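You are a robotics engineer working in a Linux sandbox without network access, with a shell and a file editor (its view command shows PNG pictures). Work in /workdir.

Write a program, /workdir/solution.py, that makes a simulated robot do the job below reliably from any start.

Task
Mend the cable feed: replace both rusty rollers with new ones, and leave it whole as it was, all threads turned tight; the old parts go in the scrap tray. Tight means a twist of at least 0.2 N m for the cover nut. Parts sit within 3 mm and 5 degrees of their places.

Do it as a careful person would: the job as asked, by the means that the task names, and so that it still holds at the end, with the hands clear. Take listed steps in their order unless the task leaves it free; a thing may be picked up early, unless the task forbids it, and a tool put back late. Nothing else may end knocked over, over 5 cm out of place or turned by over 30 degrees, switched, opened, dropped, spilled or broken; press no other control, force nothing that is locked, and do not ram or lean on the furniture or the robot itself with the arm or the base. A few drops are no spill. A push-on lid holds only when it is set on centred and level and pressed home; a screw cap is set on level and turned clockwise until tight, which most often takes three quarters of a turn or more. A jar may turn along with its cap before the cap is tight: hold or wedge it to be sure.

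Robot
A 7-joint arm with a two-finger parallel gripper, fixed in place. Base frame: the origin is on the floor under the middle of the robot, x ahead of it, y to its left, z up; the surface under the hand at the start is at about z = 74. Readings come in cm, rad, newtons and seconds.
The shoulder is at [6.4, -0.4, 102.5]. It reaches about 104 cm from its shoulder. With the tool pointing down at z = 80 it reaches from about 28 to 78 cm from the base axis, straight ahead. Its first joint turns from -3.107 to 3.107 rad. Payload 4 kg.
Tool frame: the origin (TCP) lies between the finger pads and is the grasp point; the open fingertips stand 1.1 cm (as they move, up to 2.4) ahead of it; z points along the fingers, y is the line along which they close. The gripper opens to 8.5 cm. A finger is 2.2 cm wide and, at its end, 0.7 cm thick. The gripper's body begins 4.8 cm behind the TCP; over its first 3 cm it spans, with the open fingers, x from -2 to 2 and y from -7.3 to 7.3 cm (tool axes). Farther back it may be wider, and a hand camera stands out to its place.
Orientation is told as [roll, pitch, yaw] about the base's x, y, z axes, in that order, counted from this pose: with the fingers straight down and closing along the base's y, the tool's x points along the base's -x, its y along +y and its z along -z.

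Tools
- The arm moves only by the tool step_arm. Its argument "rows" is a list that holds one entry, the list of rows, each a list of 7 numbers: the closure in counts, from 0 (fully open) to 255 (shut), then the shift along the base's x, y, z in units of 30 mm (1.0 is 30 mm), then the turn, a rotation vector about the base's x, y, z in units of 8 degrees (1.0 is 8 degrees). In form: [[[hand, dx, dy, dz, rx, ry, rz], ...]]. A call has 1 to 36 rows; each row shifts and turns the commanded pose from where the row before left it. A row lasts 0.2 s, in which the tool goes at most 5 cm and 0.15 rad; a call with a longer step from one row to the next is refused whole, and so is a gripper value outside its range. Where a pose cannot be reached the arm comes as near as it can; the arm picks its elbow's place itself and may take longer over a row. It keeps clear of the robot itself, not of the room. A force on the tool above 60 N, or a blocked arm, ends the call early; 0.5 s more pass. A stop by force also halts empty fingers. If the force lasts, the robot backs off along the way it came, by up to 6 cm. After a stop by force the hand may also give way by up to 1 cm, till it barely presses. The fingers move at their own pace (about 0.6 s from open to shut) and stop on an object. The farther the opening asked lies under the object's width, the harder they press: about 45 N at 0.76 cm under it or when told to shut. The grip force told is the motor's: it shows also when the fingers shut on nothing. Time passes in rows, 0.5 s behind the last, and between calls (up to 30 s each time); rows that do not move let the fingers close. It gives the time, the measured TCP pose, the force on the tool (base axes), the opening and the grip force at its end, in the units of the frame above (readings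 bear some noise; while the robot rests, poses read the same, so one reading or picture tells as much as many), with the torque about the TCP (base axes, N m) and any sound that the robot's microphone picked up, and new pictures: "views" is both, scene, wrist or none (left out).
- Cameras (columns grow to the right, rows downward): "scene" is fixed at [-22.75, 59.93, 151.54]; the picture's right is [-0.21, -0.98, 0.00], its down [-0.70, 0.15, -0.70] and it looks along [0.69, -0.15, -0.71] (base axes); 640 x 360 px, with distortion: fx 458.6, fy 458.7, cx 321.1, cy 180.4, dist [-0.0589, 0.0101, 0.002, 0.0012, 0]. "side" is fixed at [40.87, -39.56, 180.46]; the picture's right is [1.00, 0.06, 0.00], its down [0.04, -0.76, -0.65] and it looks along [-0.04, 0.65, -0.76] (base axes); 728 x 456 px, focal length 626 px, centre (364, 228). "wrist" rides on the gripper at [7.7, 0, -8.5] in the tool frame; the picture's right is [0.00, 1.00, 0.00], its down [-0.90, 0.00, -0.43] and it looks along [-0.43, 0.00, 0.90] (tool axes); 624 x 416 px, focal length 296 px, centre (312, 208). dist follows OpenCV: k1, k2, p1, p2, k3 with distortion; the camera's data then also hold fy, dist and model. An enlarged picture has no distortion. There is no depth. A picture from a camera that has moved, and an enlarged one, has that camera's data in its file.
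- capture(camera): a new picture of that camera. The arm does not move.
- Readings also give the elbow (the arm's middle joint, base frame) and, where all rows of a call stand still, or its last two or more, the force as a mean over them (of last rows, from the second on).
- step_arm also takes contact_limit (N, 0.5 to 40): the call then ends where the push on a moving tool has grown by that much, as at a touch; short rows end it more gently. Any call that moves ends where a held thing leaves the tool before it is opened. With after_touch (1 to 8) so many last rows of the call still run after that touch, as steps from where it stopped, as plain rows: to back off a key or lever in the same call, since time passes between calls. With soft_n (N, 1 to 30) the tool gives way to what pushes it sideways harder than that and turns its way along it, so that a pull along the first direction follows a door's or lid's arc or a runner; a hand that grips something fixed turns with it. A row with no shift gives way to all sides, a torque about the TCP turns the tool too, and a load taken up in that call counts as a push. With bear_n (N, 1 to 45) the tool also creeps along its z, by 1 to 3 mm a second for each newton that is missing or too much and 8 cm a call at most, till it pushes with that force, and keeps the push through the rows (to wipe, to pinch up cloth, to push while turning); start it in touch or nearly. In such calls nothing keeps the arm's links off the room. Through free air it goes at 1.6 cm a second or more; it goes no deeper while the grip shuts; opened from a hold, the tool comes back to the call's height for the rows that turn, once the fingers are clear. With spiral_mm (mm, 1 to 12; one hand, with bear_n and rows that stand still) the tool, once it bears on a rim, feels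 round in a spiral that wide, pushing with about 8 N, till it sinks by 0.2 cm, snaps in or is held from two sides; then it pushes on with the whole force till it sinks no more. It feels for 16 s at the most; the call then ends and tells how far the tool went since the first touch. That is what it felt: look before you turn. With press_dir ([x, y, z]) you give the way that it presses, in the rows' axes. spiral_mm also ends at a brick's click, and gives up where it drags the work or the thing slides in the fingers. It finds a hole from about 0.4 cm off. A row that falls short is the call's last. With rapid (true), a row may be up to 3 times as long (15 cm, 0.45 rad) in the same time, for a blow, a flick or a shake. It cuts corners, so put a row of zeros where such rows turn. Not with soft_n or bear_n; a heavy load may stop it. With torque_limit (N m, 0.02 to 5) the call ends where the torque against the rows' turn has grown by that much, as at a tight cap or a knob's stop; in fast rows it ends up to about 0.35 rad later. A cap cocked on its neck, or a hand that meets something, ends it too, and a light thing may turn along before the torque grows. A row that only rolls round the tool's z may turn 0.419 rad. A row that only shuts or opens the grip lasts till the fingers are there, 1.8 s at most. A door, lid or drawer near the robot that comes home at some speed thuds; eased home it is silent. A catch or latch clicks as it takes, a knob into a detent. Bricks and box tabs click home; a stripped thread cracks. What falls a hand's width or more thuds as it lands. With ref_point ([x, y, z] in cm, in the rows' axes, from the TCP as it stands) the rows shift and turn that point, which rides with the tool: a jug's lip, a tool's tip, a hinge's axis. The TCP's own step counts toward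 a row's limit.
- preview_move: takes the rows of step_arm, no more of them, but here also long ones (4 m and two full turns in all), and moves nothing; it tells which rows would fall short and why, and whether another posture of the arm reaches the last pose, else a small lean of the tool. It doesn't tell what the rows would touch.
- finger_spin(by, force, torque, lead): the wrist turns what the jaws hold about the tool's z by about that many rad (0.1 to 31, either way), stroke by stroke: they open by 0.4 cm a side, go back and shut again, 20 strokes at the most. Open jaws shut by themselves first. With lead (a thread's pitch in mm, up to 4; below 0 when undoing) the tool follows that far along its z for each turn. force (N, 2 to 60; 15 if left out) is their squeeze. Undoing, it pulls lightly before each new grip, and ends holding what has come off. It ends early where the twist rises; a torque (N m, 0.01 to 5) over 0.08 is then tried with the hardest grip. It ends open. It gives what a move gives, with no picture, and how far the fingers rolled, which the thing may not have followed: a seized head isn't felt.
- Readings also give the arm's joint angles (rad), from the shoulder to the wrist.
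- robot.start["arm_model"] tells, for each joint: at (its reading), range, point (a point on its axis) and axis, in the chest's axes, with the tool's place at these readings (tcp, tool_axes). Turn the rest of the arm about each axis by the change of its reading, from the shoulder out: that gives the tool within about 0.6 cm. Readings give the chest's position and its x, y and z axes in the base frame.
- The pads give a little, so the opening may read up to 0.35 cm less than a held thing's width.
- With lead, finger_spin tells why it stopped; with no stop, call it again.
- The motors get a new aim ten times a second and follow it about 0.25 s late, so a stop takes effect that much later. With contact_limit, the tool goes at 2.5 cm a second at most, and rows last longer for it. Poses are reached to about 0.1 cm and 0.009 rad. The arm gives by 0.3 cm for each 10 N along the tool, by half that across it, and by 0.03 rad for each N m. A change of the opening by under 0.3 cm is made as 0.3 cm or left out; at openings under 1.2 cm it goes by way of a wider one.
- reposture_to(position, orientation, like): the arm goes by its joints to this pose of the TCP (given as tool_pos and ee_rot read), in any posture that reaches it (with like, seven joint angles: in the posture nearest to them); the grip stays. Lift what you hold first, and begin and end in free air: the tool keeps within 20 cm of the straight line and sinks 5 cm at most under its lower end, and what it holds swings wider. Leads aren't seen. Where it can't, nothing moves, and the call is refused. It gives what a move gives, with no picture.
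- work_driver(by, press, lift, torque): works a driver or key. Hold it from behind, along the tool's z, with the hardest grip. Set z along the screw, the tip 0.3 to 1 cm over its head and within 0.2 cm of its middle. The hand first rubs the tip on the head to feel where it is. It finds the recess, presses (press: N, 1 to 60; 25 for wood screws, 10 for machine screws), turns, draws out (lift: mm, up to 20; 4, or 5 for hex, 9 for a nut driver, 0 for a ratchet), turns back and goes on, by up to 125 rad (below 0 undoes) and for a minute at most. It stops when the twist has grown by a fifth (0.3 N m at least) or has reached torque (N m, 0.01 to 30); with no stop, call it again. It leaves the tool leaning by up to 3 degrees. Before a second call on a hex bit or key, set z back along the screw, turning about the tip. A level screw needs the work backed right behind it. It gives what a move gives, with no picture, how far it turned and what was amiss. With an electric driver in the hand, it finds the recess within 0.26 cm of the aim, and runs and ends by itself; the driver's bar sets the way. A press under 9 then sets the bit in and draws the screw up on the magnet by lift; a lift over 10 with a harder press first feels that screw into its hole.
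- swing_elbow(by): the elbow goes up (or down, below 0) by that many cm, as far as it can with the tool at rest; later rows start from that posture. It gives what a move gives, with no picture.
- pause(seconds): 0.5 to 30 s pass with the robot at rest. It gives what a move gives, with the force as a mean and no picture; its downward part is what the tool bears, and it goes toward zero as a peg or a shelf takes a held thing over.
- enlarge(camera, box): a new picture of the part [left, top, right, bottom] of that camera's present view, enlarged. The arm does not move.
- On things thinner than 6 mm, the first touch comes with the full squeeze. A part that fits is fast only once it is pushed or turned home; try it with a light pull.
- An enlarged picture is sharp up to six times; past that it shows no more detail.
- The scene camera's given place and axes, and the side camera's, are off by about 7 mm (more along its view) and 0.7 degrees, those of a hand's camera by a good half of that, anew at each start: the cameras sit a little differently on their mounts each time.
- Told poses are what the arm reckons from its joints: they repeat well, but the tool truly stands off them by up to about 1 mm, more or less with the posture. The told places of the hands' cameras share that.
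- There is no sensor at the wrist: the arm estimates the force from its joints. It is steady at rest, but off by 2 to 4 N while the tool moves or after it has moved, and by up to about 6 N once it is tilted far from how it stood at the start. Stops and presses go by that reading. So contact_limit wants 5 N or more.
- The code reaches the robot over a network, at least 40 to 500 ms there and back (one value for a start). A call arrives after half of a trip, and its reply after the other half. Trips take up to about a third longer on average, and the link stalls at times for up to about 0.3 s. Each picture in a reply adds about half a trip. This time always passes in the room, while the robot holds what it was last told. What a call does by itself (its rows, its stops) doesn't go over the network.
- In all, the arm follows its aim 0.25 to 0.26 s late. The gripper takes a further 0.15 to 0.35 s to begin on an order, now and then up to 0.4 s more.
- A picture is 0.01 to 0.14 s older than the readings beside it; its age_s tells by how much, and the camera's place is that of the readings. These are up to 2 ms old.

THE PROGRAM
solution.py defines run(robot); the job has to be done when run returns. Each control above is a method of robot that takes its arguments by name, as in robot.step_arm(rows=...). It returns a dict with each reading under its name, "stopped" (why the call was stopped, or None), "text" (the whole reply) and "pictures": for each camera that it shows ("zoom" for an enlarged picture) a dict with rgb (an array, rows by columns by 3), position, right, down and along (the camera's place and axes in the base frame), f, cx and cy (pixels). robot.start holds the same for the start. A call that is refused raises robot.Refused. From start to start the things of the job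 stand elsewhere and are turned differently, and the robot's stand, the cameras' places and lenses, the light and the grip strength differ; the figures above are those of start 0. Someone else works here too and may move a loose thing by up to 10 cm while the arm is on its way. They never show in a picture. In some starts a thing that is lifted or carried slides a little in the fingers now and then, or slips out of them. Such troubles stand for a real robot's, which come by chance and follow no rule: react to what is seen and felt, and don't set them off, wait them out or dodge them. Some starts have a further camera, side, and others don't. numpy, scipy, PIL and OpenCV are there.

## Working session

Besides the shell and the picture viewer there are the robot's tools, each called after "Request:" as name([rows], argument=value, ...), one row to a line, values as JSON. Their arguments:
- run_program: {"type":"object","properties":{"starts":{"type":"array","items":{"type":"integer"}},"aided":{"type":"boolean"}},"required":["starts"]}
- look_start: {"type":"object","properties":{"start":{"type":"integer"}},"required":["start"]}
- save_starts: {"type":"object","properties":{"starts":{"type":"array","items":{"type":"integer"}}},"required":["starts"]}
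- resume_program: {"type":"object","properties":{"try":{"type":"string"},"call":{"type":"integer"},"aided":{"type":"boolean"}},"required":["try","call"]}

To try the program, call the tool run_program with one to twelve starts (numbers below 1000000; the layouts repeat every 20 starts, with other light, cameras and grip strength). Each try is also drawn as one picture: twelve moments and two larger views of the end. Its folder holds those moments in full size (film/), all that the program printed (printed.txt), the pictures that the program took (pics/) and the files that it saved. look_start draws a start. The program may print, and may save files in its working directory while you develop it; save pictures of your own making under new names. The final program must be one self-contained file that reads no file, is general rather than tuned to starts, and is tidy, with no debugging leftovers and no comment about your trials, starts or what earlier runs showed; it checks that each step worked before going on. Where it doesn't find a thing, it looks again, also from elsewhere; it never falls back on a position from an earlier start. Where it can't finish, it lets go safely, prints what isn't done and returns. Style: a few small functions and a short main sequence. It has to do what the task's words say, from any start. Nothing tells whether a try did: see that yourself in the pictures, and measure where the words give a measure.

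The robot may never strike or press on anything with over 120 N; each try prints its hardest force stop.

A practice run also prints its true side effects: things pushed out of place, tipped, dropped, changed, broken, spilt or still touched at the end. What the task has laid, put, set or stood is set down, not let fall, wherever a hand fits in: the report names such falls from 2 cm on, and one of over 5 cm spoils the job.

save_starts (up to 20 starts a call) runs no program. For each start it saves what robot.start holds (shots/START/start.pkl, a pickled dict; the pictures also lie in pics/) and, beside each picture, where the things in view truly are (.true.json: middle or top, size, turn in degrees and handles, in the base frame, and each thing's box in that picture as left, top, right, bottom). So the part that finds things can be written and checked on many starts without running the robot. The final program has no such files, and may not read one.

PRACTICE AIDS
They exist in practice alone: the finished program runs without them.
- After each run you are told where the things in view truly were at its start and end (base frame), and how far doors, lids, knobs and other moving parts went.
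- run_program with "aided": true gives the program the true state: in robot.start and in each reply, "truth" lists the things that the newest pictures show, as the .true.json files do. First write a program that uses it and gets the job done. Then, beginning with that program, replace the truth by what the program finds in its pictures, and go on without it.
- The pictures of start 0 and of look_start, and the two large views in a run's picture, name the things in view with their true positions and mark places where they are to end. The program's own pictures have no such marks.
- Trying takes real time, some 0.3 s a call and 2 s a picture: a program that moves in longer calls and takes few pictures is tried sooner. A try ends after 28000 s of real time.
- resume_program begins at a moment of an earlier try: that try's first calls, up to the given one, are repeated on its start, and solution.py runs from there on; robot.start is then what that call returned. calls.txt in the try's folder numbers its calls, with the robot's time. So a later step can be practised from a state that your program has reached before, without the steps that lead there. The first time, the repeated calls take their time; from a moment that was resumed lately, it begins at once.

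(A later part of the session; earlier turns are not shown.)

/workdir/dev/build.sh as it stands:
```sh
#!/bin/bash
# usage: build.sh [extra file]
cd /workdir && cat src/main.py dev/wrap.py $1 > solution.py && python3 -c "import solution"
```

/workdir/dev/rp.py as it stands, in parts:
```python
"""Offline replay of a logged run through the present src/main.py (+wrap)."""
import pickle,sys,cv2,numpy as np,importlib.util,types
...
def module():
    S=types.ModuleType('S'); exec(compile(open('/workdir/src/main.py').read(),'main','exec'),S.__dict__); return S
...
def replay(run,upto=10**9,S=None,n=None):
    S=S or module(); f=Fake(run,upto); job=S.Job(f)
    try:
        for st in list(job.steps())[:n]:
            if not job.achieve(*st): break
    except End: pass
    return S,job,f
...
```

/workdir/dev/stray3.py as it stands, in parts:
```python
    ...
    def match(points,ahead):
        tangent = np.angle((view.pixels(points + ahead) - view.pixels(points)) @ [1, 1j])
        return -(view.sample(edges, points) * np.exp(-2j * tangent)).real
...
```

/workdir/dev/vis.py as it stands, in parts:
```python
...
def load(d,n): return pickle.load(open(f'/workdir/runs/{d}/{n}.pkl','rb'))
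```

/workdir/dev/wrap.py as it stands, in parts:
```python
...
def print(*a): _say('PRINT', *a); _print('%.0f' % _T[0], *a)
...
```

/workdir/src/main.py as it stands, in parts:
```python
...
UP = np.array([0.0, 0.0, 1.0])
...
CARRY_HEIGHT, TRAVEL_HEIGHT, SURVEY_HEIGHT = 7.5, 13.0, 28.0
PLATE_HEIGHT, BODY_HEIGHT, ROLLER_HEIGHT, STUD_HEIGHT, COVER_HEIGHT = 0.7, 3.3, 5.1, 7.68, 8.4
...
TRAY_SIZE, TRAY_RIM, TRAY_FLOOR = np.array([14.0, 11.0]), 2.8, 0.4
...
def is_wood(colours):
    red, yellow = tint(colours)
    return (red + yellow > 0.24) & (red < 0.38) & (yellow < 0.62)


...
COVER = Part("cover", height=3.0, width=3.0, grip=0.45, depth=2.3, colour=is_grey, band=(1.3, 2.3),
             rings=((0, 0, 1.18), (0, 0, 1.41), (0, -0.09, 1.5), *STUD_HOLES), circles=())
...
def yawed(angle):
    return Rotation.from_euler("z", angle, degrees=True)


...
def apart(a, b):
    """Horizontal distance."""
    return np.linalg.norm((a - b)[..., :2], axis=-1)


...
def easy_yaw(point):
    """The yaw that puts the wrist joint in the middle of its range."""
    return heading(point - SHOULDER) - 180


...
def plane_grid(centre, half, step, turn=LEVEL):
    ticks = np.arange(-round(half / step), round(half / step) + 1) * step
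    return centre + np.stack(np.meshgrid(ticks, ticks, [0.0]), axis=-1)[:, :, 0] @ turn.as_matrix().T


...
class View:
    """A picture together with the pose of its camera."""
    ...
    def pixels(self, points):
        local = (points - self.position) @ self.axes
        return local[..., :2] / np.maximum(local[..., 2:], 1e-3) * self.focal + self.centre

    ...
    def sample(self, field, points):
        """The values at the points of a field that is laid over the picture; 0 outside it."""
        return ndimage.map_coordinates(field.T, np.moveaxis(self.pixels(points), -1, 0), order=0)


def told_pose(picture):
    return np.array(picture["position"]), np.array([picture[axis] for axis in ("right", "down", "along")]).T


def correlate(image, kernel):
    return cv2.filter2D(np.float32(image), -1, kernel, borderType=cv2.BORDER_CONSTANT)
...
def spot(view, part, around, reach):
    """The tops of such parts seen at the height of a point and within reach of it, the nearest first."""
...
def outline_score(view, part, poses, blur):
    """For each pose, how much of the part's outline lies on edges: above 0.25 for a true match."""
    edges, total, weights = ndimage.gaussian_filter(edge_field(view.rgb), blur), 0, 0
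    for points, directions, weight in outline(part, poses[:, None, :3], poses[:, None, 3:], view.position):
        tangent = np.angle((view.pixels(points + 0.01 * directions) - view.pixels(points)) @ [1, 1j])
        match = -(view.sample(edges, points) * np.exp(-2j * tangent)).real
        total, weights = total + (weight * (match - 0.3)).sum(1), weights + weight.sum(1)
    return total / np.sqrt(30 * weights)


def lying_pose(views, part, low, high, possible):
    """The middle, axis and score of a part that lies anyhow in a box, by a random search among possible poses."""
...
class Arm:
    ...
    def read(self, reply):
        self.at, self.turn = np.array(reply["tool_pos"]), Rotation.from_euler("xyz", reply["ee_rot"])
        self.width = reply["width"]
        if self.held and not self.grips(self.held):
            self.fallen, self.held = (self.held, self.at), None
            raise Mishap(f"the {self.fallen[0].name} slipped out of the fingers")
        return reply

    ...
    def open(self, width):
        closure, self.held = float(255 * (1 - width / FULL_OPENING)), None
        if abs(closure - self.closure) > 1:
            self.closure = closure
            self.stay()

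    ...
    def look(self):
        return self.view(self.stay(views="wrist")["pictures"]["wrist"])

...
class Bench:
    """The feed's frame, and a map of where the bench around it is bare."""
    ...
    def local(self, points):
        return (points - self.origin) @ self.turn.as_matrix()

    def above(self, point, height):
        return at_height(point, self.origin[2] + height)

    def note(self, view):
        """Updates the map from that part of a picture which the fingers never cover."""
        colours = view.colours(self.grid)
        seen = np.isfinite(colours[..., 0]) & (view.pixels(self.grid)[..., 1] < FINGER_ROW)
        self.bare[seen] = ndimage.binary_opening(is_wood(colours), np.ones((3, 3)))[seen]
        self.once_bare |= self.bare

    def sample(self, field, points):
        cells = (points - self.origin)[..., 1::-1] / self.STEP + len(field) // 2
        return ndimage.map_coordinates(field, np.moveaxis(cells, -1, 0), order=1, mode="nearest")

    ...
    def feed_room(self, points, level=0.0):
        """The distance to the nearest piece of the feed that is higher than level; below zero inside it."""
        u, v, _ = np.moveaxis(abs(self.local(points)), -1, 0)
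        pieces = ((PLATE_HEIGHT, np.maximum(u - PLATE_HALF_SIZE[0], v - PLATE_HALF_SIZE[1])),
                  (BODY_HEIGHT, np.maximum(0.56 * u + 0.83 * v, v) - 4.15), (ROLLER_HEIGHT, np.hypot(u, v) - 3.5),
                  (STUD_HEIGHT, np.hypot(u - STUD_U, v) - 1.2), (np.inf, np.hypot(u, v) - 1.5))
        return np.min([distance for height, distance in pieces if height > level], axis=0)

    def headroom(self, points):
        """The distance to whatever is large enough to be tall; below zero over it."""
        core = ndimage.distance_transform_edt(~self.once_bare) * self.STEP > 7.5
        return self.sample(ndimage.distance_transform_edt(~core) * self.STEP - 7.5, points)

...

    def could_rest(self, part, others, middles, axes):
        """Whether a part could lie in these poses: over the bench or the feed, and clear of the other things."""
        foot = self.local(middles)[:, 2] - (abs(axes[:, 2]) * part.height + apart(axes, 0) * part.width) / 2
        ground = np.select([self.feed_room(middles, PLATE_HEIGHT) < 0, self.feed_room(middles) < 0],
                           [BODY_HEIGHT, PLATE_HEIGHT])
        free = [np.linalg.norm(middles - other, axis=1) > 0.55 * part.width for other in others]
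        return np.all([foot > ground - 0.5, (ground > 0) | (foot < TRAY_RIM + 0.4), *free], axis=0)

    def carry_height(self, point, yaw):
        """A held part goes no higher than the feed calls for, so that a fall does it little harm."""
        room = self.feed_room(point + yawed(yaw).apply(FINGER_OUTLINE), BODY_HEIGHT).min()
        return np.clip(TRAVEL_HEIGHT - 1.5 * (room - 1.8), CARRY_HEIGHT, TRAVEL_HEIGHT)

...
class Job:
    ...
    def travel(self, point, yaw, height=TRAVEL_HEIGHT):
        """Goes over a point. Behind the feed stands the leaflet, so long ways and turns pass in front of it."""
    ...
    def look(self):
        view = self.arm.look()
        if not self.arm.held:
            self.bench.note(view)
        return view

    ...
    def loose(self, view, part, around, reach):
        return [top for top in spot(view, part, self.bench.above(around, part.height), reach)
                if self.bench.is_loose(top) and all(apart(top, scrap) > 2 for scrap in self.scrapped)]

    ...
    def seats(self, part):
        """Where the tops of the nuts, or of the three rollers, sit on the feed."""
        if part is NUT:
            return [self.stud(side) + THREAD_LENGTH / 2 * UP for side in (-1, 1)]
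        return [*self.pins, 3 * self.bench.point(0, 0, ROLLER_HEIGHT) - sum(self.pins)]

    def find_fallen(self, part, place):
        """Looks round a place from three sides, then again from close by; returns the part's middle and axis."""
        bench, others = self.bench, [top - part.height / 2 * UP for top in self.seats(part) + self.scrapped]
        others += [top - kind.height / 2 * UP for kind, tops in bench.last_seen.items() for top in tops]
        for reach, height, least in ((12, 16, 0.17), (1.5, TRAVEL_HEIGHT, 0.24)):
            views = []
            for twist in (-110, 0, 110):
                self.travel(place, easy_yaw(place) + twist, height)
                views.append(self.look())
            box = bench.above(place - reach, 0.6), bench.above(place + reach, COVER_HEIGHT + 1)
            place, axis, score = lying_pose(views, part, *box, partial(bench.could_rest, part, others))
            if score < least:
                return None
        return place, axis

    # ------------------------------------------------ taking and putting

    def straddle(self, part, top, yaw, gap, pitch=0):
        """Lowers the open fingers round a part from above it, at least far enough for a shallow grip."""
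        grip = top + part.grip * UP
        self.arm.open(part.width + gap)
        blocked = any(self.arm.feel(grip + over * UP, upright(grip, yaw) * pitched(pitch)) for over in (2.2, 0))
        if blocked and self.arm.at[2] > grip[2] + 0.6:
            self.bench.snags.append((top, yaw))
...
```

```bash
cd /workdir; python3 - <<'E'
s=open('src/main.py').read()
s=s.replace('''        return ndimage.map_coordinates(field.T, np.moveaxis(self.pixels(points), -1, 0), order=0)
''','''        return ndimage.map_coordinates(field.T, np.moveaxis(self.pixels(points), -1, 0), order=0)

    def hide(self, part, top):
        """Blanks out a standing part, so that it is not taken for another."""
        rim = yawed(np.arange(0, 360, 30)[:, None]).apply([part.width / 2 + 0.25, 0, 0])
        corners = self.pixels(top + np.r_[rim, rim - part.height * UP]).astype(np.int32)
        cv2.fillConvexPoly(self.rgb, cv2.convexHull(corners), (np.nan,) * 3)
''')
old=s[s.index("    def could_rest(self, part, others"):s.index("    def carry_height")]
new='''    def could_rest(self, part, middles, axes):
        """Whether a part could lie in these poses: on the feed, or low over the open bench."""
        foot = self.local(middles)[:, 2] - (abs(axes[:, 2]) * part.height + apart(axes, 0) * part.width) / 2
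        ground = np.select([self.feed_room(middles, PLATE_HEIGHT) < 0, self.feed_room(middles) < 0],
                           [BODY_HEIGHT, PLATE_HEIGHT])
        return (foot > ground - 0.5) & ((ground > 0) | (foot < TRAY_RIM + 0.4)) & (self.headroom(middles) > 0)

'''
s=s.replace(old,new)
s=s.replace("self.once_bare |= self.bare\n","self.once_bare |= ndimage.binary_opening(self.bare, iterations=4)\n")
open('src/main.py','w').write(s)
E
cat > dev/t24.py <<'E'
from rp import *
from functools import partial
import multiprocessing as mp
S=module(); D=pickle.load(open('/workdir/tmp/fallen.pkl','rb'))
NAMES = {'nut': 'cover nut', 'new roller': 'feed roller', 'rusty roller': 'rusty roller'}
PART={'nut':S.NUT,'new roller':S.ROLLER}
def setup(k):
    d=D[k]; part=PART[d['part']]
    b=S.Bench(np.array([[0,0,0.],[1,0,0]])); b.origin=d['origin']; b.yaw=d['yaw']; b.turn=S.yawed(b.yaw+90); b.grid=S.plane_grid(b.origin,b.HALF,b.STEP); b.bare=d['bare']; b.once_bare=d['once']
    views=[S.View({**p,'rgb':cv2.imdecode(p['rgb'],1)[:,:,::-1]},pos,ax) for p,pos,ax in d['views']]
    return d,part,b,views
def one(k):
    d,part,b,views=setup(k)
    mid=(d['low']+d['high'])/2; reach=(d['high']-d['low'])[0]/2
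    # hide every upright part as if known
    for kind in (S.NUT,S.ROLLER,S.COVER,S.RUSTY):
        tops=[t for v in views for h in ([kind.height]+([5.1] if kind is S.ROLLER else [2.1] if kind is S.RUSTY else [])) for t in S.spot(v,kind,b.above(mid,h),reach+4) if (h==5.1)==(b.feed_room(t)<0)]
        for t in tops:
            for v in views: v.hide(kind,t)
    m,a,s=S.lying_pose(views,part,d['low'],d['high'],partial(b.could_rest,part))
    ts=[(b.local(np.array(t['centre'])).round(1).tolist(),t['tilt']) for t in d['truth'] if t['name']==NAMES[d['part']] and 30<t['tilt']<150]
    return ' '.join(map(str,(k,d['run'],d['part'],round(reach,1),m is not None and (b.local(m).round(1).tolist(),round(np.degrees(np.arccos(a[2]))),round(s,2)),'T',ts)))
if __name__=='__main__':
    with mp.Pool(2) as p:
        for r in p.imap(one,eval(sys.argv[1])): print(r,flush=True)
E
cd dev; time OMP_NUM_THREADS=1 python3 t24.py '[4,6,7,14,22,23,24,25,26,52,53,54,55,56,57,58,63,64,79,82,83,84,87,88,101,102,108,109,120,121,122,124,125,129,131,133,134,147,157,163,170,172,175,181,182,184,185,197,199,203,238,239,242,244,245]'
```

```text
4 017_start0 nut 12.0 False T []
6 017_start0 nut 12.0 False T []
7 017_start0 nut 1.5 False T []
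14 017_start0 nut 12.0 False T []
22 017_start0 new roller 12.0 ([3.3, -9.9, 0.4], 178, np.float64(0.05)) T []
23 017_start0 new roller 12.0 ([3.3, -9.6, 0.6], 178, np.float64(0.07)) T []
24 017_start0 new roller 1.5 ([0.9, 0.2, 9.8], 92, np.float64(-0.07)) T []
25 017_start0 new roller 12.0 ([-10.6, 0.0, 4.4], 109, np.float64(0.05)) T []
26 017_start0 new roller 12.0 ([10.2, 0.8, 3.6], 110, np.float64(0.07)) T []
52 017_start15 new roller 12.0 ([-9.3, 10.7, 1.7], 108, np.float64(0.03)) T [([-16.2, -0.3, 1.7], 90)]
53 017_start15 new roller 1.5 ([-16.2, -0.3, 1.6], 91, np.float64(0.22)) T [([-16.2, -0.3, 1.7], 90)]
54 017_start15 new roller 12.0 ([-9.3, 10.7, 1.7], 106, np.float64(0.05)) T [([-24.5, -4.8, 1.7], 90)]
55 017_start15 new roller 1.5 ([-0.3, 1.2, 9.6], 80, np.float64(0.0)) T [([-24.5, -4.8, 1.7], 90)]
56 017_start15 new roller 12.0 ([-4.8, -4.5, 4.0], 94, np.float64(0.06)) T [([-24.5, -4.8, 1.7], 90)]
57 017_start15 new roller 12.0 ([-24.4, -4.8, 1.8], 93, np.float64(0.3)) T [([-24.5, -4.8, 1.7], 90)]
58 017_start15 new roller 1.5 ([-24.5, -4.8, 1.7], 92, np.float64(0.33)) T [([-24.5, -4.8, 1.7], 90)]
63 017_start15 new roller 12.0 ([5.9, 3.5, 2.0], 60, np.float64(0.04)) T [([-3.2, 1.3, 4.9], 90)]
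64 017_start15 new roller 1.5 ([-3.2, 1.4, 4.8], 91, np.float64(0.34)) T [([-3.2, 1.3, 4.9], 90)]
79 017_start5 nut 12.0 False T []
82 017_start5 nut 12.0 False T []
83 017_start5 nut 12.0 ([-9.9, -4.9, 1.4], 84, np.float64(0.21)) T [([-10.0, -4.9, 1.3], 90)]
84 017_start5 nut 1.5 ([-9.9, -4.9, 1.3], 88, np.float64(0.25)) T [([-10.0, -4.9, 1.3], 90)]
87 017_start5 nut 12.0 False T [([3.1, -38.5, -73.0], 48)]
88 017_start5 nut 12.0 False T [([3.1, -38.5, -73.0], 48)]
101 018_start0 nut 12.0 False T [([-26.6, -19.2, -72.6], 90)]
102 018_start0 nut 1.5 False T [([-26.6, -19.2, -72.6], 90)]
108 018_start0 nut 12.0 ([-8.0, -10.2, 1.3], 84, np.float64(0.28)) T [([-8.0, -10.3, 1.4], 90), ([-26.6, -19.2, -72.6], 90)]
109 018_start0 nut 1.5 ([-7.9, -10.1, 1.4], 88, np.float64(0.31)) T [([-8.0, -10.3, 1.4], 90), ([-26.6, -19.2, -72.6], 90)]
120 018_start0 new roller 12.0 ([3.4, -10.2, 0.9], 159, np.float64(0.08)) T [([14.6, -10.1, 1.7], 90)]
121 018_start0 new roller 1.5 ([-0.4, 1.6, 9.2], 124, np.float64(-0.07)) T [([14.6, -10.1, 1.7], 90)]
122 018_start0 new roller 12.0 ([3.2, -10.2, 0.6], 172, np.float64(0.08)) T [([14.6, -10.1, 1.7], 90)]
124 018_start0 new roller 12.0 ([-10.3, 0.3, 4.0], 110, np.float64(0.06)) T [([14.6, -10.1, 1.7], 90)]
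125 018_start0 new roller 12.0 ([10.4, 0.7, 3.9], 72, np.float64(0.07)) T [([14.6, -10.1, 1.7], 90)]
129 018_start2 nut 12.0 ([-8.3, -1.1, 2.1], 89, np.float64(0.22)) T [([-8.7, -1.6, 2.1], 90)]
131 018_start2 nut 12.0 ([-8.7, -1.5, 2.0], 86, np.float64(0.01)) T [([-8.7, -1.6, 2.1], 90)]
133 018_start2 nut 12.0 ([-8.3, -1.1, 2.2], 95, np.float64(0.25)) T [([-8.7, -1.6, 2.1], 90)]
134 018_start2 nut 1.5 ([-8.7, -1.5, 2.1], 88, np.float64(0.2)) T [([-8.7, -1.6, 2.1], 90)]
147 018_start2 nut 12.0 False T [([20.2, -16.5, 1.2], 92)]
157 018_start2 new roller 12.0 ([-7.1, 3.0, 2.9], 53, np.float64(0.04)) T []
163 018_start2 new roller 12.0 ([12.0, -12.0, 1.0], 22, np.float64(0.12)) T []
170 018_start5 nut 12.0 False T [([-5.6, 8.9, 1.4], 90)]
172 018_start5 nut 12.0 False T [([-5.6, 8.9, 1.4], 90)]
175 018_start5 nut 12.0 False T [([-5.6, 8.9, 1.4], 90)]
181 018_start5 nut 12.0 ([-17.4, -8.0, 1.3], 85, np.float64(0.22)) T [([-17.4, -8.1, 1.3], 90), ([-5.6, 8.9, 1.4], 90)]
182 018_start5 nut 1.5 ([-17.4, -8.0, 1.2], 82, np.float64(0.23)) T [([-17.4, -8.1, 1.3], 90), ([-5.6, 8.9, 1.4], 90)]
184 018_start5 nut 12.0 ([-17.3, -8.0, 1.2], 81, np.float64(0.23)) T [([-17.4, -8.1, 1.3], 90), ([-5.6, 8.9, 1.4], 90)]
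185 018_start5 nut 1.5 ([-17.4, -8.0, 1.3], 84, np.float64(0.22)) T [([-17.4, -8.1, 1.3], 90), ([-5.6, 8.9, 1.4], 90)]
197 018_start5 new roller 12.0 ([4.9, -4.5, 4.7], 92, np.float64(0.05)) T [([15.5, -8.0, 1.7], 90)]
199 018_start5 new roller 12.0 ([-11.0, -6.4, 0.6], 171, np.float64(0.03)) T [([15.5, -8.0, 1.7], 90)]
203 018_start5 new roller 12.0 ([-24.3, 0.6, 0.6], 1, np.float64(0.02)) T [([15.5, -8.0, 1.7], 90)]
238 018_start8 new roller 12.0 ([3.4, -9.0, 2.0], 73, np.float64(0.1)) T []
239 018_start8 new roller 1.5 ([-0.5, 1.0, 8.8], 88, np.float64(-0.08)) T []
242 018_start8 new roller 12.0 ([-10.6, -0.1, 4.8], 75, np.float64(0.02)) T []
244 018_start8 new roller 12.0 ([10.8, -0.1, 4.8], 71, np.float64(0.07)) T []
245 018_start8 new roller 1.5 False T []
real	4m22.438s
user	8m16.757s
sys	0m15.350s
```

```bash
cd /workdir/dev; cat > t25.py <<'E'
from t24 import *
ims=[]
for k in eval(sys.argv[1]):
    d,part,b,views=setup(k)
    mid=(d['low']+d['high'])/2; reach=(d['high']-d['low'])[0]/2
    for kind in (S.NUT,S.ROLLER,S.COVER,S.RUSTY):
        tops=[t for v in views for h in ([kind.height]+([5.1] if kind is S.ROLLER else [2.1] if kind is S.RUSTY else [])) for t in S.spot(v,kind,b.above(mid,h),reach+4) if (h==5.1)==(b.feed_room(t)<0)]
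        print(k,kind.name,[b.local(t).round(1).tolist() for t in tops])
        for t in tops:
            for v in views: v.hide(kind,t)
    ims.append(np.hstack([np.where((part.colour(v.rgb)&~S.is_wood(v.rgb))[...,None],v.rgb,np.nan_to_num(v.rgb,nan=255)*[0.6,0.6,0.6]+np.isnan(v.rgb)*[0,0,100]) for v in views]))
cv2.imwrite('/workdir/tmp/m.png',np.vstack(ims)[:,:,::-1].astype(np.uint8))
E
python3 t25.py 52,63,125
```

```text
52 nut [[-14.2, -0.5, 1.5], [-19.1, 0.1, 1.5], [-19.1, 0.1, 1.5], [-19.1, 0.1, 1.5]]
52 new roller [[-12.8, -9.0, 1.7], [-0.0, 2.2, 5.1], [-12.9, -9.0, 1.7], [-8.2, 4.1, 5.1], [0.0, 2.1, 5.1], [-12.8, -9.0, 1.7], [0.0, 2.2, 5.1]]
52 cover []
52 rusty roller []
63 nut []
63 new roller [[-12.9, -9.0, 1.7], [-3.9, 1.5, 5.1], [0.0, 2.2, 5.1], [-12.8, -9.0, 1.7], [-0.1, 2.1, 5.1], [0.0, 2.2, 5.1]]
63 cover []
63 rusty roller []
125 nut []
125 new roller [[13.8, -10.1, 1.7], [11.1, -9.7, 1.7], [11.0, -9.7, 1.7], [11.2, -9.7, 1.7]]
125 cover []
125 rusty roller [[22.3, -1.6, 1.7], [21.6, 3.5, 1.7], [22.4, -1.8, 2.1], [21.8, 3.3, 2.1], [22.4, -1.9, 1.7], [21.7, 3.2, 1.7], [22.3, -1.8, 2.1], [21.7, 3.2, 2.1], [22.6, -1.7, 1.7], [22.0, 3.3, 1.7], [22.5, -1.8, 2.1], [21.8, 3.2, 2.1]]
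```

View /workdir/tmp/m.png

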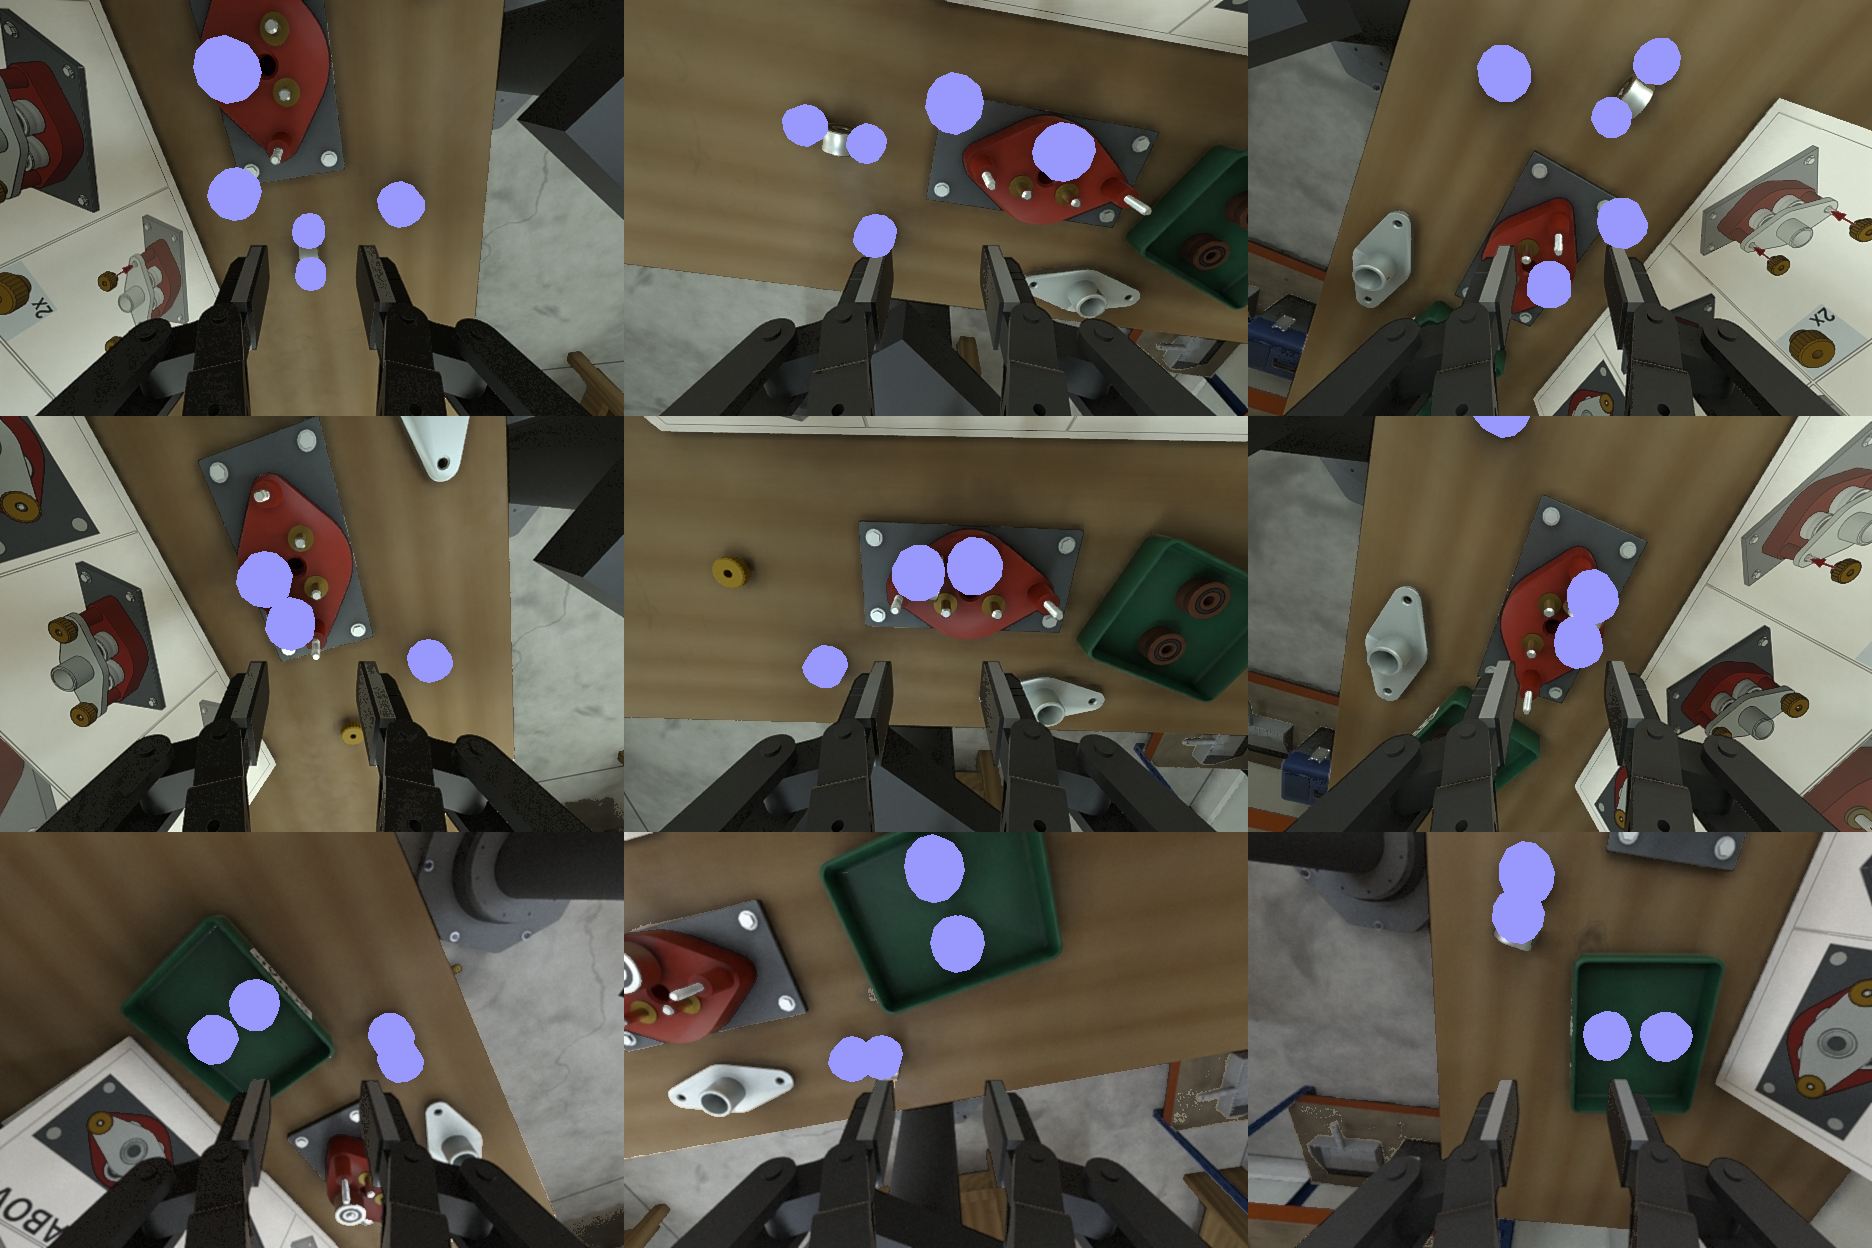

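```bash
cd /workdir; python3 - <<'E'
s=open('src/main.py').read()
old=s[s.index("    def find_fallen(self"):s.index("    # ------------------------------------------------ taking and putting")]
new='''    def find_fallen(self, part, place):
        """Looks round a place from three sides, then again from close by; returns the part's middle and axis."""
        bench = self.bench
        for reach, height, least in ((12, 16, 0.14), (1.5, TRAVEL_HEIGHT, 0.17)):
            views = []
            for twist in (-110, 0, 110):
                self.travel(place, easy_yaw(place) + twist, height)
                views.append(self.look())
            seated = [top for top in self.seats(part) if any(spot(view, part, top, 0.5) for view in views)]
            others = [(part, top) for top in seated + self.scrapped + bench.last_seen[part]]
            others += [(COVER, top) for view in views for top in self.loose(view, COVER, place, reach + 3)]
            for view, other in product(views, others):
                view.hide(*other)
            box = bench.above(place - reach, 0.6), bench.above(place + reach, COVER_HEIGHT + 1)
            place, axis, score = lying_pose(views, part, *box, partial(bench.could_rest, part))
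            if score < least:
                return None
        return place, axis

'''
s=s.replace(old,new)
s=s.replace("how much of the part's outline lies on edges: above 0.25 for a true match.","how much of the part's outline lies on edges: 0.2 or more for a true match.")
open('src/main.py','w').write(s)
E
bash dev/build.sh; tail -5 solution.py
```

```text
def run(robot):
    try: _run(_Proxy(robot))
    except Exception: _say('CRASH', _tb.format_exc()); _print(_tb.format_exc()[-600:])
    finally:
        _pk.dump(_LOG, open('log.pkl', 'wb')); open('log.txt', 'w').write('\n'.join(_OUT) + '\n')
```

Request:
run_program(starts=[22,23,24,25,26,27,31,37], aided=true)

```text
start 22: the program ran to its end; ended at 916 s after 393 calls; force stops 0; side effects: none; picture: runs/019_start22/film.png
truly, at the start (base frame, cm): feed roller middle [31.2, 34.9, 74.8], turned 72.0 degrees; feed roller middle [40.0, 36.8, 74.8], turned -128.0 degrees; feed cover middle [49.1, 27.9, 80.9], turned -45.0 degrees; cover nut middle [45.5, 31.6, 80.9], turned -45.0 degrees; cover nut middle [52.8, 24.3, 80.9], turned -45.0 degrees; rusty roller middle [47.1, 28.5, 78.2], turned -45.0 degrees; rusty roller middle [49.7, 25.9, 78.2], turned -45.0 degrees; scrap top [60.2, 12.7, 74.4], turned -44.0 degrees; leaflet middle [64.0, 40.8, 87.3], turned -47.0 degrees
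truly, at the end (base frame, cm): feed roller middle [50.7, 29.5, 78.2], turned -45.0 degrees; feed roller middle [49.7, 25.8, 78.2], turned 122.0 degrees; feed roller middle [47.0, 28.5, 78.2], turned 111.0 degrees; feed cover middle [49.2, 27.9, 80.9], turned -45.0 degrees; cover nut middle [52.8, 24.3, 80.9], turned -134.0 degrees; cover nut middle [45.5, 31.6, 80.9], turned -127.0 degrees; rusty roller middle [58.5, 11.1, 75.2], turned 15.0 degrees; rusty roller middle [62.0, 14.6, 75.2], turned -103.0 degrees; scrap top [60.2, 12.7, 74.4], turned -44.0 degrees; leaflet middle [64.0, 40.8, 87.3], turned -47.0 degrees; scrap tray middle [60.2, 12.7, 75.4], turned -44.0 degrees
916 The feed is mended.

start 23: the program ran to its end; ended at 884 s after 393 calls; force stops 0; side effects: none; picture: runs/019_start23/film.png
truly, at the start (base frame, cm): feed roller middle [40.1, 33.0, 78.2], turned -45.0 degrees; feed roller middle [25.8, 56.0, 74.8], turned -173.0 degrees; feed roller middle [26.6, 27.8, 74.8], turned 102.0 degrees; feed cover middle [38.5, 31.5, 80.9], turned -45.0 degrees; cover nut middle [34.9, 35.1, 80.9], turned -45.0 degrees; cover nut middle [42.2, 27.8, 80.9], turned -45.0 degrees; rusty roller middle [36.5, 32.0, 78.2], turned -45.0 degrees; rusty roller middle [39.1, 29.4, 78.2], turned -45.0 degrees; scrap top [49.6, 9.5, 74.4], turned -29.0 degrees; scrap tray middle [49.6, 9.5, 75.4], turned -29.0 degrees; leaflet middle [52.6, 45.5, 87.3], turned -45.0 degrees
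truly, at the end (base frame, cm): feed roller middle [40.1, 33.0, 78.2], turned -45.0 degrees; feed roller middle [39.0, 29.4, 78.2], turned -9.0 degrees; feed roller middle [36.5, 32.0, 78.2], turned 34.0 degrees; feed cover middle [38.5, 31.5, 80.9], turned -45.0 degrees; cover nut middle [42.2, 27.8, 80.9], turned -146.0 degrees; cover nut middle [34.9, 35.1, 80.9], turned -136.0 degrees; rusty roller middle [48.5, 7.3, 75.2], turned 30.0 degrees; rusty roller middle [50.8, 11.8, 75.2], turned -88.0 degrees; scrap top [49.6, 9.5, 74.4], turned -29.0 degrees; leaflet middle [52.6, 45.5, 87.3], turned -45.0 degrees; scrap tray middle [49.6, 9.5, 75.4], turned -29.0 degrees
884 The feed is mended.

start 24: the program ran to its end; ended at 1008 s after 388 calls; force stops 0; side effects: none; picture: runs/019_start24/film.png
truly, at the start (base frame, cm): feed roller middle [37.8, 64.4, 74.8], turned -72.0 degrees; feed roller middle [27.6, 59.1, 74.8], turned -69.0 degrees; feed cover middle [45.6, 52.7, 80.9], turned -45.0 degrees; cover nut middle [41.9, 56.4, 80.9], turned -45.0 degrees; cover nut middle [49.3, 49.0, 80.9], turned -45.0 degrees; rusty roller middle [43.5, 53.2, 78.2], turned -45.0 degrees; rusty roller middle [46.2, 50.6, 78.2], turned -45.0 degrees; scrap top [59.0, 30.2, 74.4], turned -35.0 degrees; scrap tray middle [59.0, 30.2, 75.4], turned -35.0 degrees
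truly, at the end (base frame, cm): feed roller middle [47.1, 54.2, 78.2], turned -45.0 degrees; feed roller middle [43.6, 53.2, 78.2], turned -170.0 degrees; feed roller middle [46.2, 50.6, 78.2], turned -34.0 degrees; feed cover middle [45.6, 52.7, 80.9], turned -45.0 degrees; cover nut middle [49.3, 49.0, 80.9], turned -162.0 degrees; cover nut middle [41.9, 56.4, 80.9], turned -135.0 degrees; rusty roller middle [57.6, 28.3, 75.2], turned 22.0 degrees; rusty roller middle [60.5, 32.4, 75.2], turned -95.0 degrees; scrap top [59.0, 30.2, 74.4], turned -35.0 degrees; leaflet middle [59.6, 66.7, 87.3], turned -45.0 degrees; scrap tray middle [59.0, 30.2, 75.4], turned -35.0 degrees
1007 The feed is mended.

start 25: the program ran to its end; ended at 973 s after 411 calls; force stops 0; side effects: none; picture: runs/019_start25/film.png
truly, at the start (base frame, cm): feed roller middle [51.1, 52.5, 74.8], turned 57.0 degrees; feed roller middle [37.5, 56.5, 74.8], turned 155.0 degrees; feed cover middle [56.2, 42.1, 80.9], turned -45.0 degrees; cover nut middle [52.5, 45.8, 80.9], turned -45.0 degrees; cover nut middle [59.9, 38.4, 80.9], turned -45.0 degrees; rusty roller middle [54.1, 42.6, 78.2], turned -45.0 degrees; rusty roller middle [56.8, 40.0, 78.2], turned -45.0 degrees; scrap top [67.4, 28.4, 74.4], turned -61.0 degrees; scrap tray middle [67.4, 28.4, 75.4], turned -61.0 degrees
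truly, at the end (base frame, cm): feed roller middle [57.7, 43.6, 78.2], turned -45.0 degrees; feed roller middle [54.1, 42.7, 78.2], turned 128.0 degrees; feed roller middle [56.8, 40.0, 78.2], turned -162.0 degrees; feed cover middle [56.2, 42.1, 80.9], turned -45.0 degrees; cover nut middle [59.9, 38.4, 80.9], turned -137.0 degrees; cover nut middle [52.5, 45.8, 80.9], turned -136.0 degrees; rusty roller middle [65.3, 27.3, 75.2], turned -4.0 degrees; rusty roller middle [69.5, 29.8, 75.2], turned -121.0 degrees; scrap top [67.4, 28.4, 74.4], turned -61.0 degrees; leaflet middle [67.1, 58.7, 87.3], turned -47.0 degrees; scrap tray middle [67.4, 28.4, 75.4], turned -61.0 degrees
428 scrap a rusty roller: the rusty roller slipped out of the fingers
973 The feed is mended.

start 26: the program ran to its end; ended at 1266 s after 479 calls; force stops 0; side effects: none; picture: runs/019_start26/film.png
truly, at the start (base frame, cm): feed roller middle [35.4, 43.1, 74.8], turned -144.0 degrees; feed roller middle [29.6, 40.2, 74.8], turned 66.0 degrees; feed cover middle [52.7, 31.5, 80.9], turned -45.0 degrees; cover nut middle [49.0, 35.2, 80.9], turned -45.0 degrees; cover nut middle [56.4, 27.8, 80.9], turned -45.0 degrees; rusty roller middle [50.6, 32.0, 78.2], turned -45.0 degrees; rusty roller middle [53.2, 29.4, 78.2], turned -45.0 degrees; scrap top [63.7, 10.1, 74.4], turned -48.0 degrees
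truly, at the end (base frame, cm): feed roller middle [54.2, 33.0, 78.2], turned -45.0 degrees; feed roller middle [50.6, 32.0, 78.2], turned 146.0 degrees; feed roller middle [53.3, 29.4, 78.2], turned 111.0 degrees; feed cover middle [48.8, 23.1, 76.0], turned 152.0 degrees; cover nut middle [42.0, 28.3, 74.7], turned -106.0 degrees; cover nut middle [51.2, 17.2, 74.7], turned -105.0 degrees; rusty roller middle [61.9, 8.5, 75.2], turned 9.0 degrees; rusty roller middle [65.6, 11.9, 75.2], turned -107.0 degrees; scrap top [63.7, 10.1, 74.4], turned -48.0 degrees; scrap tray middle [63.7, 10.1, 75.4], turned -48.0 degrees; leaflet middle [66.2, 46.1, 87.3], turned -44.0 degrees
344 take off the cover: there is no free place for the cover
344 While letting go: there is no free place for the cover
344 While letting go: there is no free place for the cover
344 While letting go: there is no free place for the cover
344 While letting go: there is no free place for the cover
344 While letting go: there is no free place for the cover
344 While letting go: there is no free place for the cover
407 scrap a rusty roller: no rusty roller stands on the bench
486 scrap a rusty roller: the fingers met something over the rusty roller
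587 The fallen rusty roller is not to be seen.
649 scrap a rusty roller: the rusty roller slipped out of the fingers
826 fit the cover: no cover stands on the bench
886 fit the cover: no cover stands on the bench
947 fit the cover: no cover stands on the bench
1011 fit the cover: no cover stands on the bench
1075 fit the cover: no cover stands on the bench
1137 fit the cover: no cover stands on the bench
1198 fit the cover: no cover stands on the bench
1258 fit the cover: no cover stands on the bench
1266 Not done: fit the cover, put on a nut, tighten a nut, put on a nut, tighten a nut

start 27: the program ran to its end; ended at 990 s after 392 calls; force stops 0; side effects: none; picture: runs/019_start27/film.png
truly, at the start (base frame, cm): feed roller middle [43.6, 36.5, 78.2], turned -45.0 degrees; feed roller middle [45.4, 24.0, 74.8], turned 118.0 degrees; feed roller middle [34.8, 27.7, 74.8], turned 109.0 degrees; feed cover middle [42.1, 35.0, 80.9], turned -45.0 degrees; cover nut middle [38.4, 38.7, 80.9], turned -45.0 degrees; cover nut middle [45.7, 31.3, 80.9], turned -45.0 degrees; rusty roller middle [40.0, 35.6, 78.2], turned -45.0 degrees; rusty roller middle [42.6, 32.9, 78.2], turned -45.0 degrees; scrap top [59.2, 15.6, 74.4], turned -31.0 degrees; scrap tray middle [59.2, 15.6, 75.4], turned -31.0 degrees
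truly, at the end (base frame, cm): feed roller middle [43.6, 36.5, 78.2], turned -45.0 degrees; feed roller middle [42.6, 32.9, 78.2], turned 152.0 degrees; feed roller middle [40.0, 35.5, 78.2], turned 33.0 degrees; feed cover middle [42.2, 35.0, 80.9], turned -45.0 degrees; cover nut middle [45.7, 31.3, 80.9], turned -147.0 degrees; cover nut middle [38.4, 38.7, 80.9], turned -141.0 degrees; rusty roller middle [58.0, 13.6, 75.2], turned 28.0 degrees; rusty roller middle [60.5, 18.0, 75.2], turned -89.0 degrees; scrap top [59.2, 15.6, 74.4], turned -31.0 degrees; leaflet middle [56.1, 49.1, 87.3], turned -45.0 degrees; scrap tray middle [59.2, 15.6, 75.4], turned -31.0 degrees
990 The feed is mended.

start 31: the program ran to its end; ended at 976 s after 441 calls; force stops 0; side effects: none; picture: runs/019_start31/film.png
truly, at the start (base frame, cm): feed roller middle [40.1, 40.1, 78.2], turned -45.0 degrees; feed roller middle [33.7, 26.6, 74.8], turned 162.0 degrees; feed roller middle [26.5, 52.4, 74.8], turned -134.0 degrees; feed cover middle [38.5, 38.5, 80.9], turned -45.0 degrees; cover nut middle [34.9, 42.2, 80.9], turned -45.0 degrees; cover nut middle [42.2, 34.9, 80.9], turned -45.0 degrees; rusty roller middle [36.5, 39.1, 78.2], turned -45.0 degrees; rusty roller middle [39.1, 36.5, 78.2], turned -45.0 degrees; scrap top [59.8, 18.5, 74.4], turned -35.0 degrees; leaflet middle [50.7, 53.5, 87.3], turned -44.0 degrees; scrap tray middle [59.8, 18.5, 75.4], turned -35.0 degrees
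truly, at the end (base frame, cm): feed roller middle [40.1, 40.1, 78.2], turned -45.0 degrees; feed roller middle [39.1, 36.4, 78.2], turned -128.0 degrees; feed roller middle [36.4, 39.1, 78.2], turned 119.0 degrees; feed cover middle [38.6, 38.6, 80.9], turned -45.0 degrees; cover nut middle [42.2, 34.9, 80.9], turned -170.0 degrees; cover nut middle [34.9, 42.2, 80.9], turned -150.0 degrees; rusty roller middle [61.3, 20.7, 75.2], turned 20.0 degrees; rusty roller middle [58.4, 16.5, 75.2], turned -94.0 degrees; scrap top [59.8, 18.5, 74.4], turned -35.0 degrees; leaflet middle [50.7, 53.5, 87.3], turned -44.0 degrees; scrap tray middle [59.8, 18.5, 75.4], turned -35.0 degrees
432 fit a new roller: the new roller slipped out of the fingers
545 fit the cover: the cover slipped out of the fingers
976 The feed is mended.

start 37: the program ran to its end; ended at 933 s after 396 calls; force stops 0; side effects: none; picture: runs/019_start37/film.png
truly, at the start (base frame, cm): feed roller middle [42.7, 59.3, 74.8], turned 167.0 degrees; feed roller middle [32.8, 49.2, 74.8], turned 2.0 degrees; feed cover middle [49.1, 27.9, 80.9], turned -45.0 degrees; cover nut middle [45.5, 31.6, 80.9], turned -45.0 degrees; cover nut middle [52.8, 24.3, 80.9], turned -45.0 degrees; rusty roller middle [47.1, 28.5, 78.2], turned -45.0 degrees; rusty roller middle [49.7, 25.9, 78.2], turned -45.0 degrees; scrap top [66.5, 7.1, 74.4], turned -25.0 degrees; scrap tray middle [66.5, 7.1, 75.4], turned -25.0 degrees; leaflet middle [65.8, 38.2, 87.3], turned -45.0 degrees
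truly, at the end (base frame, cm): feed roller middle [50.7, 29.5, 78.2], turned -45.0 degrees; feed roller middle [49.7, 25.9, 78.2], turned -32.0 degrees; feed roller middle [47.1, 28.5, 78.2], turned -73.0 degrees; feed cover middle [49.1, 28.0, 80.9], turned -45.0 degrees; cover nut middle [52.8, 24.3, 80.9], turned -123.0 degrees; cover nut middle [45.5, 31.6, 80.9], turned -124.0 degrees; rusty roller middle [65.5, 4.9, 75.2], turned 34.0 degrees; rusty roller middle [67.6, 9.5, 75.2], turned -84.0 degrees; scrap top [66.6, 7.1, 74.4], turned -25.0 degrees; leaflet middle [65.8, 38.2, 87.3], turned -45.0 degrees; scrap tray middle [66.6, 7.1, 75.4], turned -25.0 degrees
933 The feed is mended.
```

```bash
cd /workdir/dev; grep -n "parking\|PRINT" ../runs/019_start26/log.txt | head -12; cat > t26.py <<'E'
from rp import *
run=sys.argv[1]; upto=int(sys.argv[2])
S,job,f=replay(run,upto=upto); b=job.bench
g=S.plane_grid(b.origin,45,0.12,b.turn)[190:520]
ends=np.outer([-4.5,0,4.5],b.turn.apply([1,0,0]))
room=b.room(g[:,:,None]+ends).min(2); reach=S.apart(g,S.SHOULDER)
im=np.dstack([b.sample(b.bare*1.,g)*200,np.clip(room,0,5)*40+(room>3.6)*55,((33<reach)&(reach<67)&(b.local(g)[...,1]<0))*200])[::-1]
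print({k.name:[b.local(t).round(1) for t in v] for k,v in b.last_seen.items()})
cv2.imwrite('/workdir/tmp/m.png',cv2.resize(im[:,:,::-1].astype(np.uint8),None,fx=1.5,fy=1.5))
E
python3 t26.py 019_start26 150
```

```text
102: 172.0 #59 parking nut [48.97 35.17 85.31] -> [41.84 28.28 75.43]
171: 310.4 #113 parking nut [56.35 27.7  85.21] -> [49.44 20.68 75.43]
201: 344.3 #132 PRINT take off the cover: there is no free place for the cover
202: 344.3 #132 PRINT While letting go: there is no free place for the cover
203: 344.3 #132 PRINT While letting go: there is no free place for the cover
204: 344.3 #132 PRINT While letting go: there is no free place for the cover
205: 344.3 #132 PRINT While letting go: there is no free place for the cover
206: 344.3 #132 PRINT While letting go: there is no free place for the cover
207: 344.3 #132 PRINT While letting go: there is no free place for the cover
256: 406.9 #158 PRINT scrap a rusty roller: no rusty roller stands on the bench
293: 485.9 #176 PRINT scrap a rusty roller: the fingers met something over the rusty roller
366: 587.2 #203 PRINT The fallen rusty roller is not to be seen.
take off the cover: there is no free place for the cover
While letting go: there is no free place for the cover
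While letting go: there is no free place for the cover
While letting go: there is no free place for the cover
While letting go: there is no free place for the cover
While letting go: there is no free place for the cover
While letting go: there is no free place for the cover
{'nut': [array([-5.4, -9.9,  1.5]), array([ 5.3, -9.9,  1.5])], 'new roller': [array([-20.5,  -4.1,   1.7]), array([-22.6, -10.2,   1.7])], 'rusty roller': [], 'cover': []}
```

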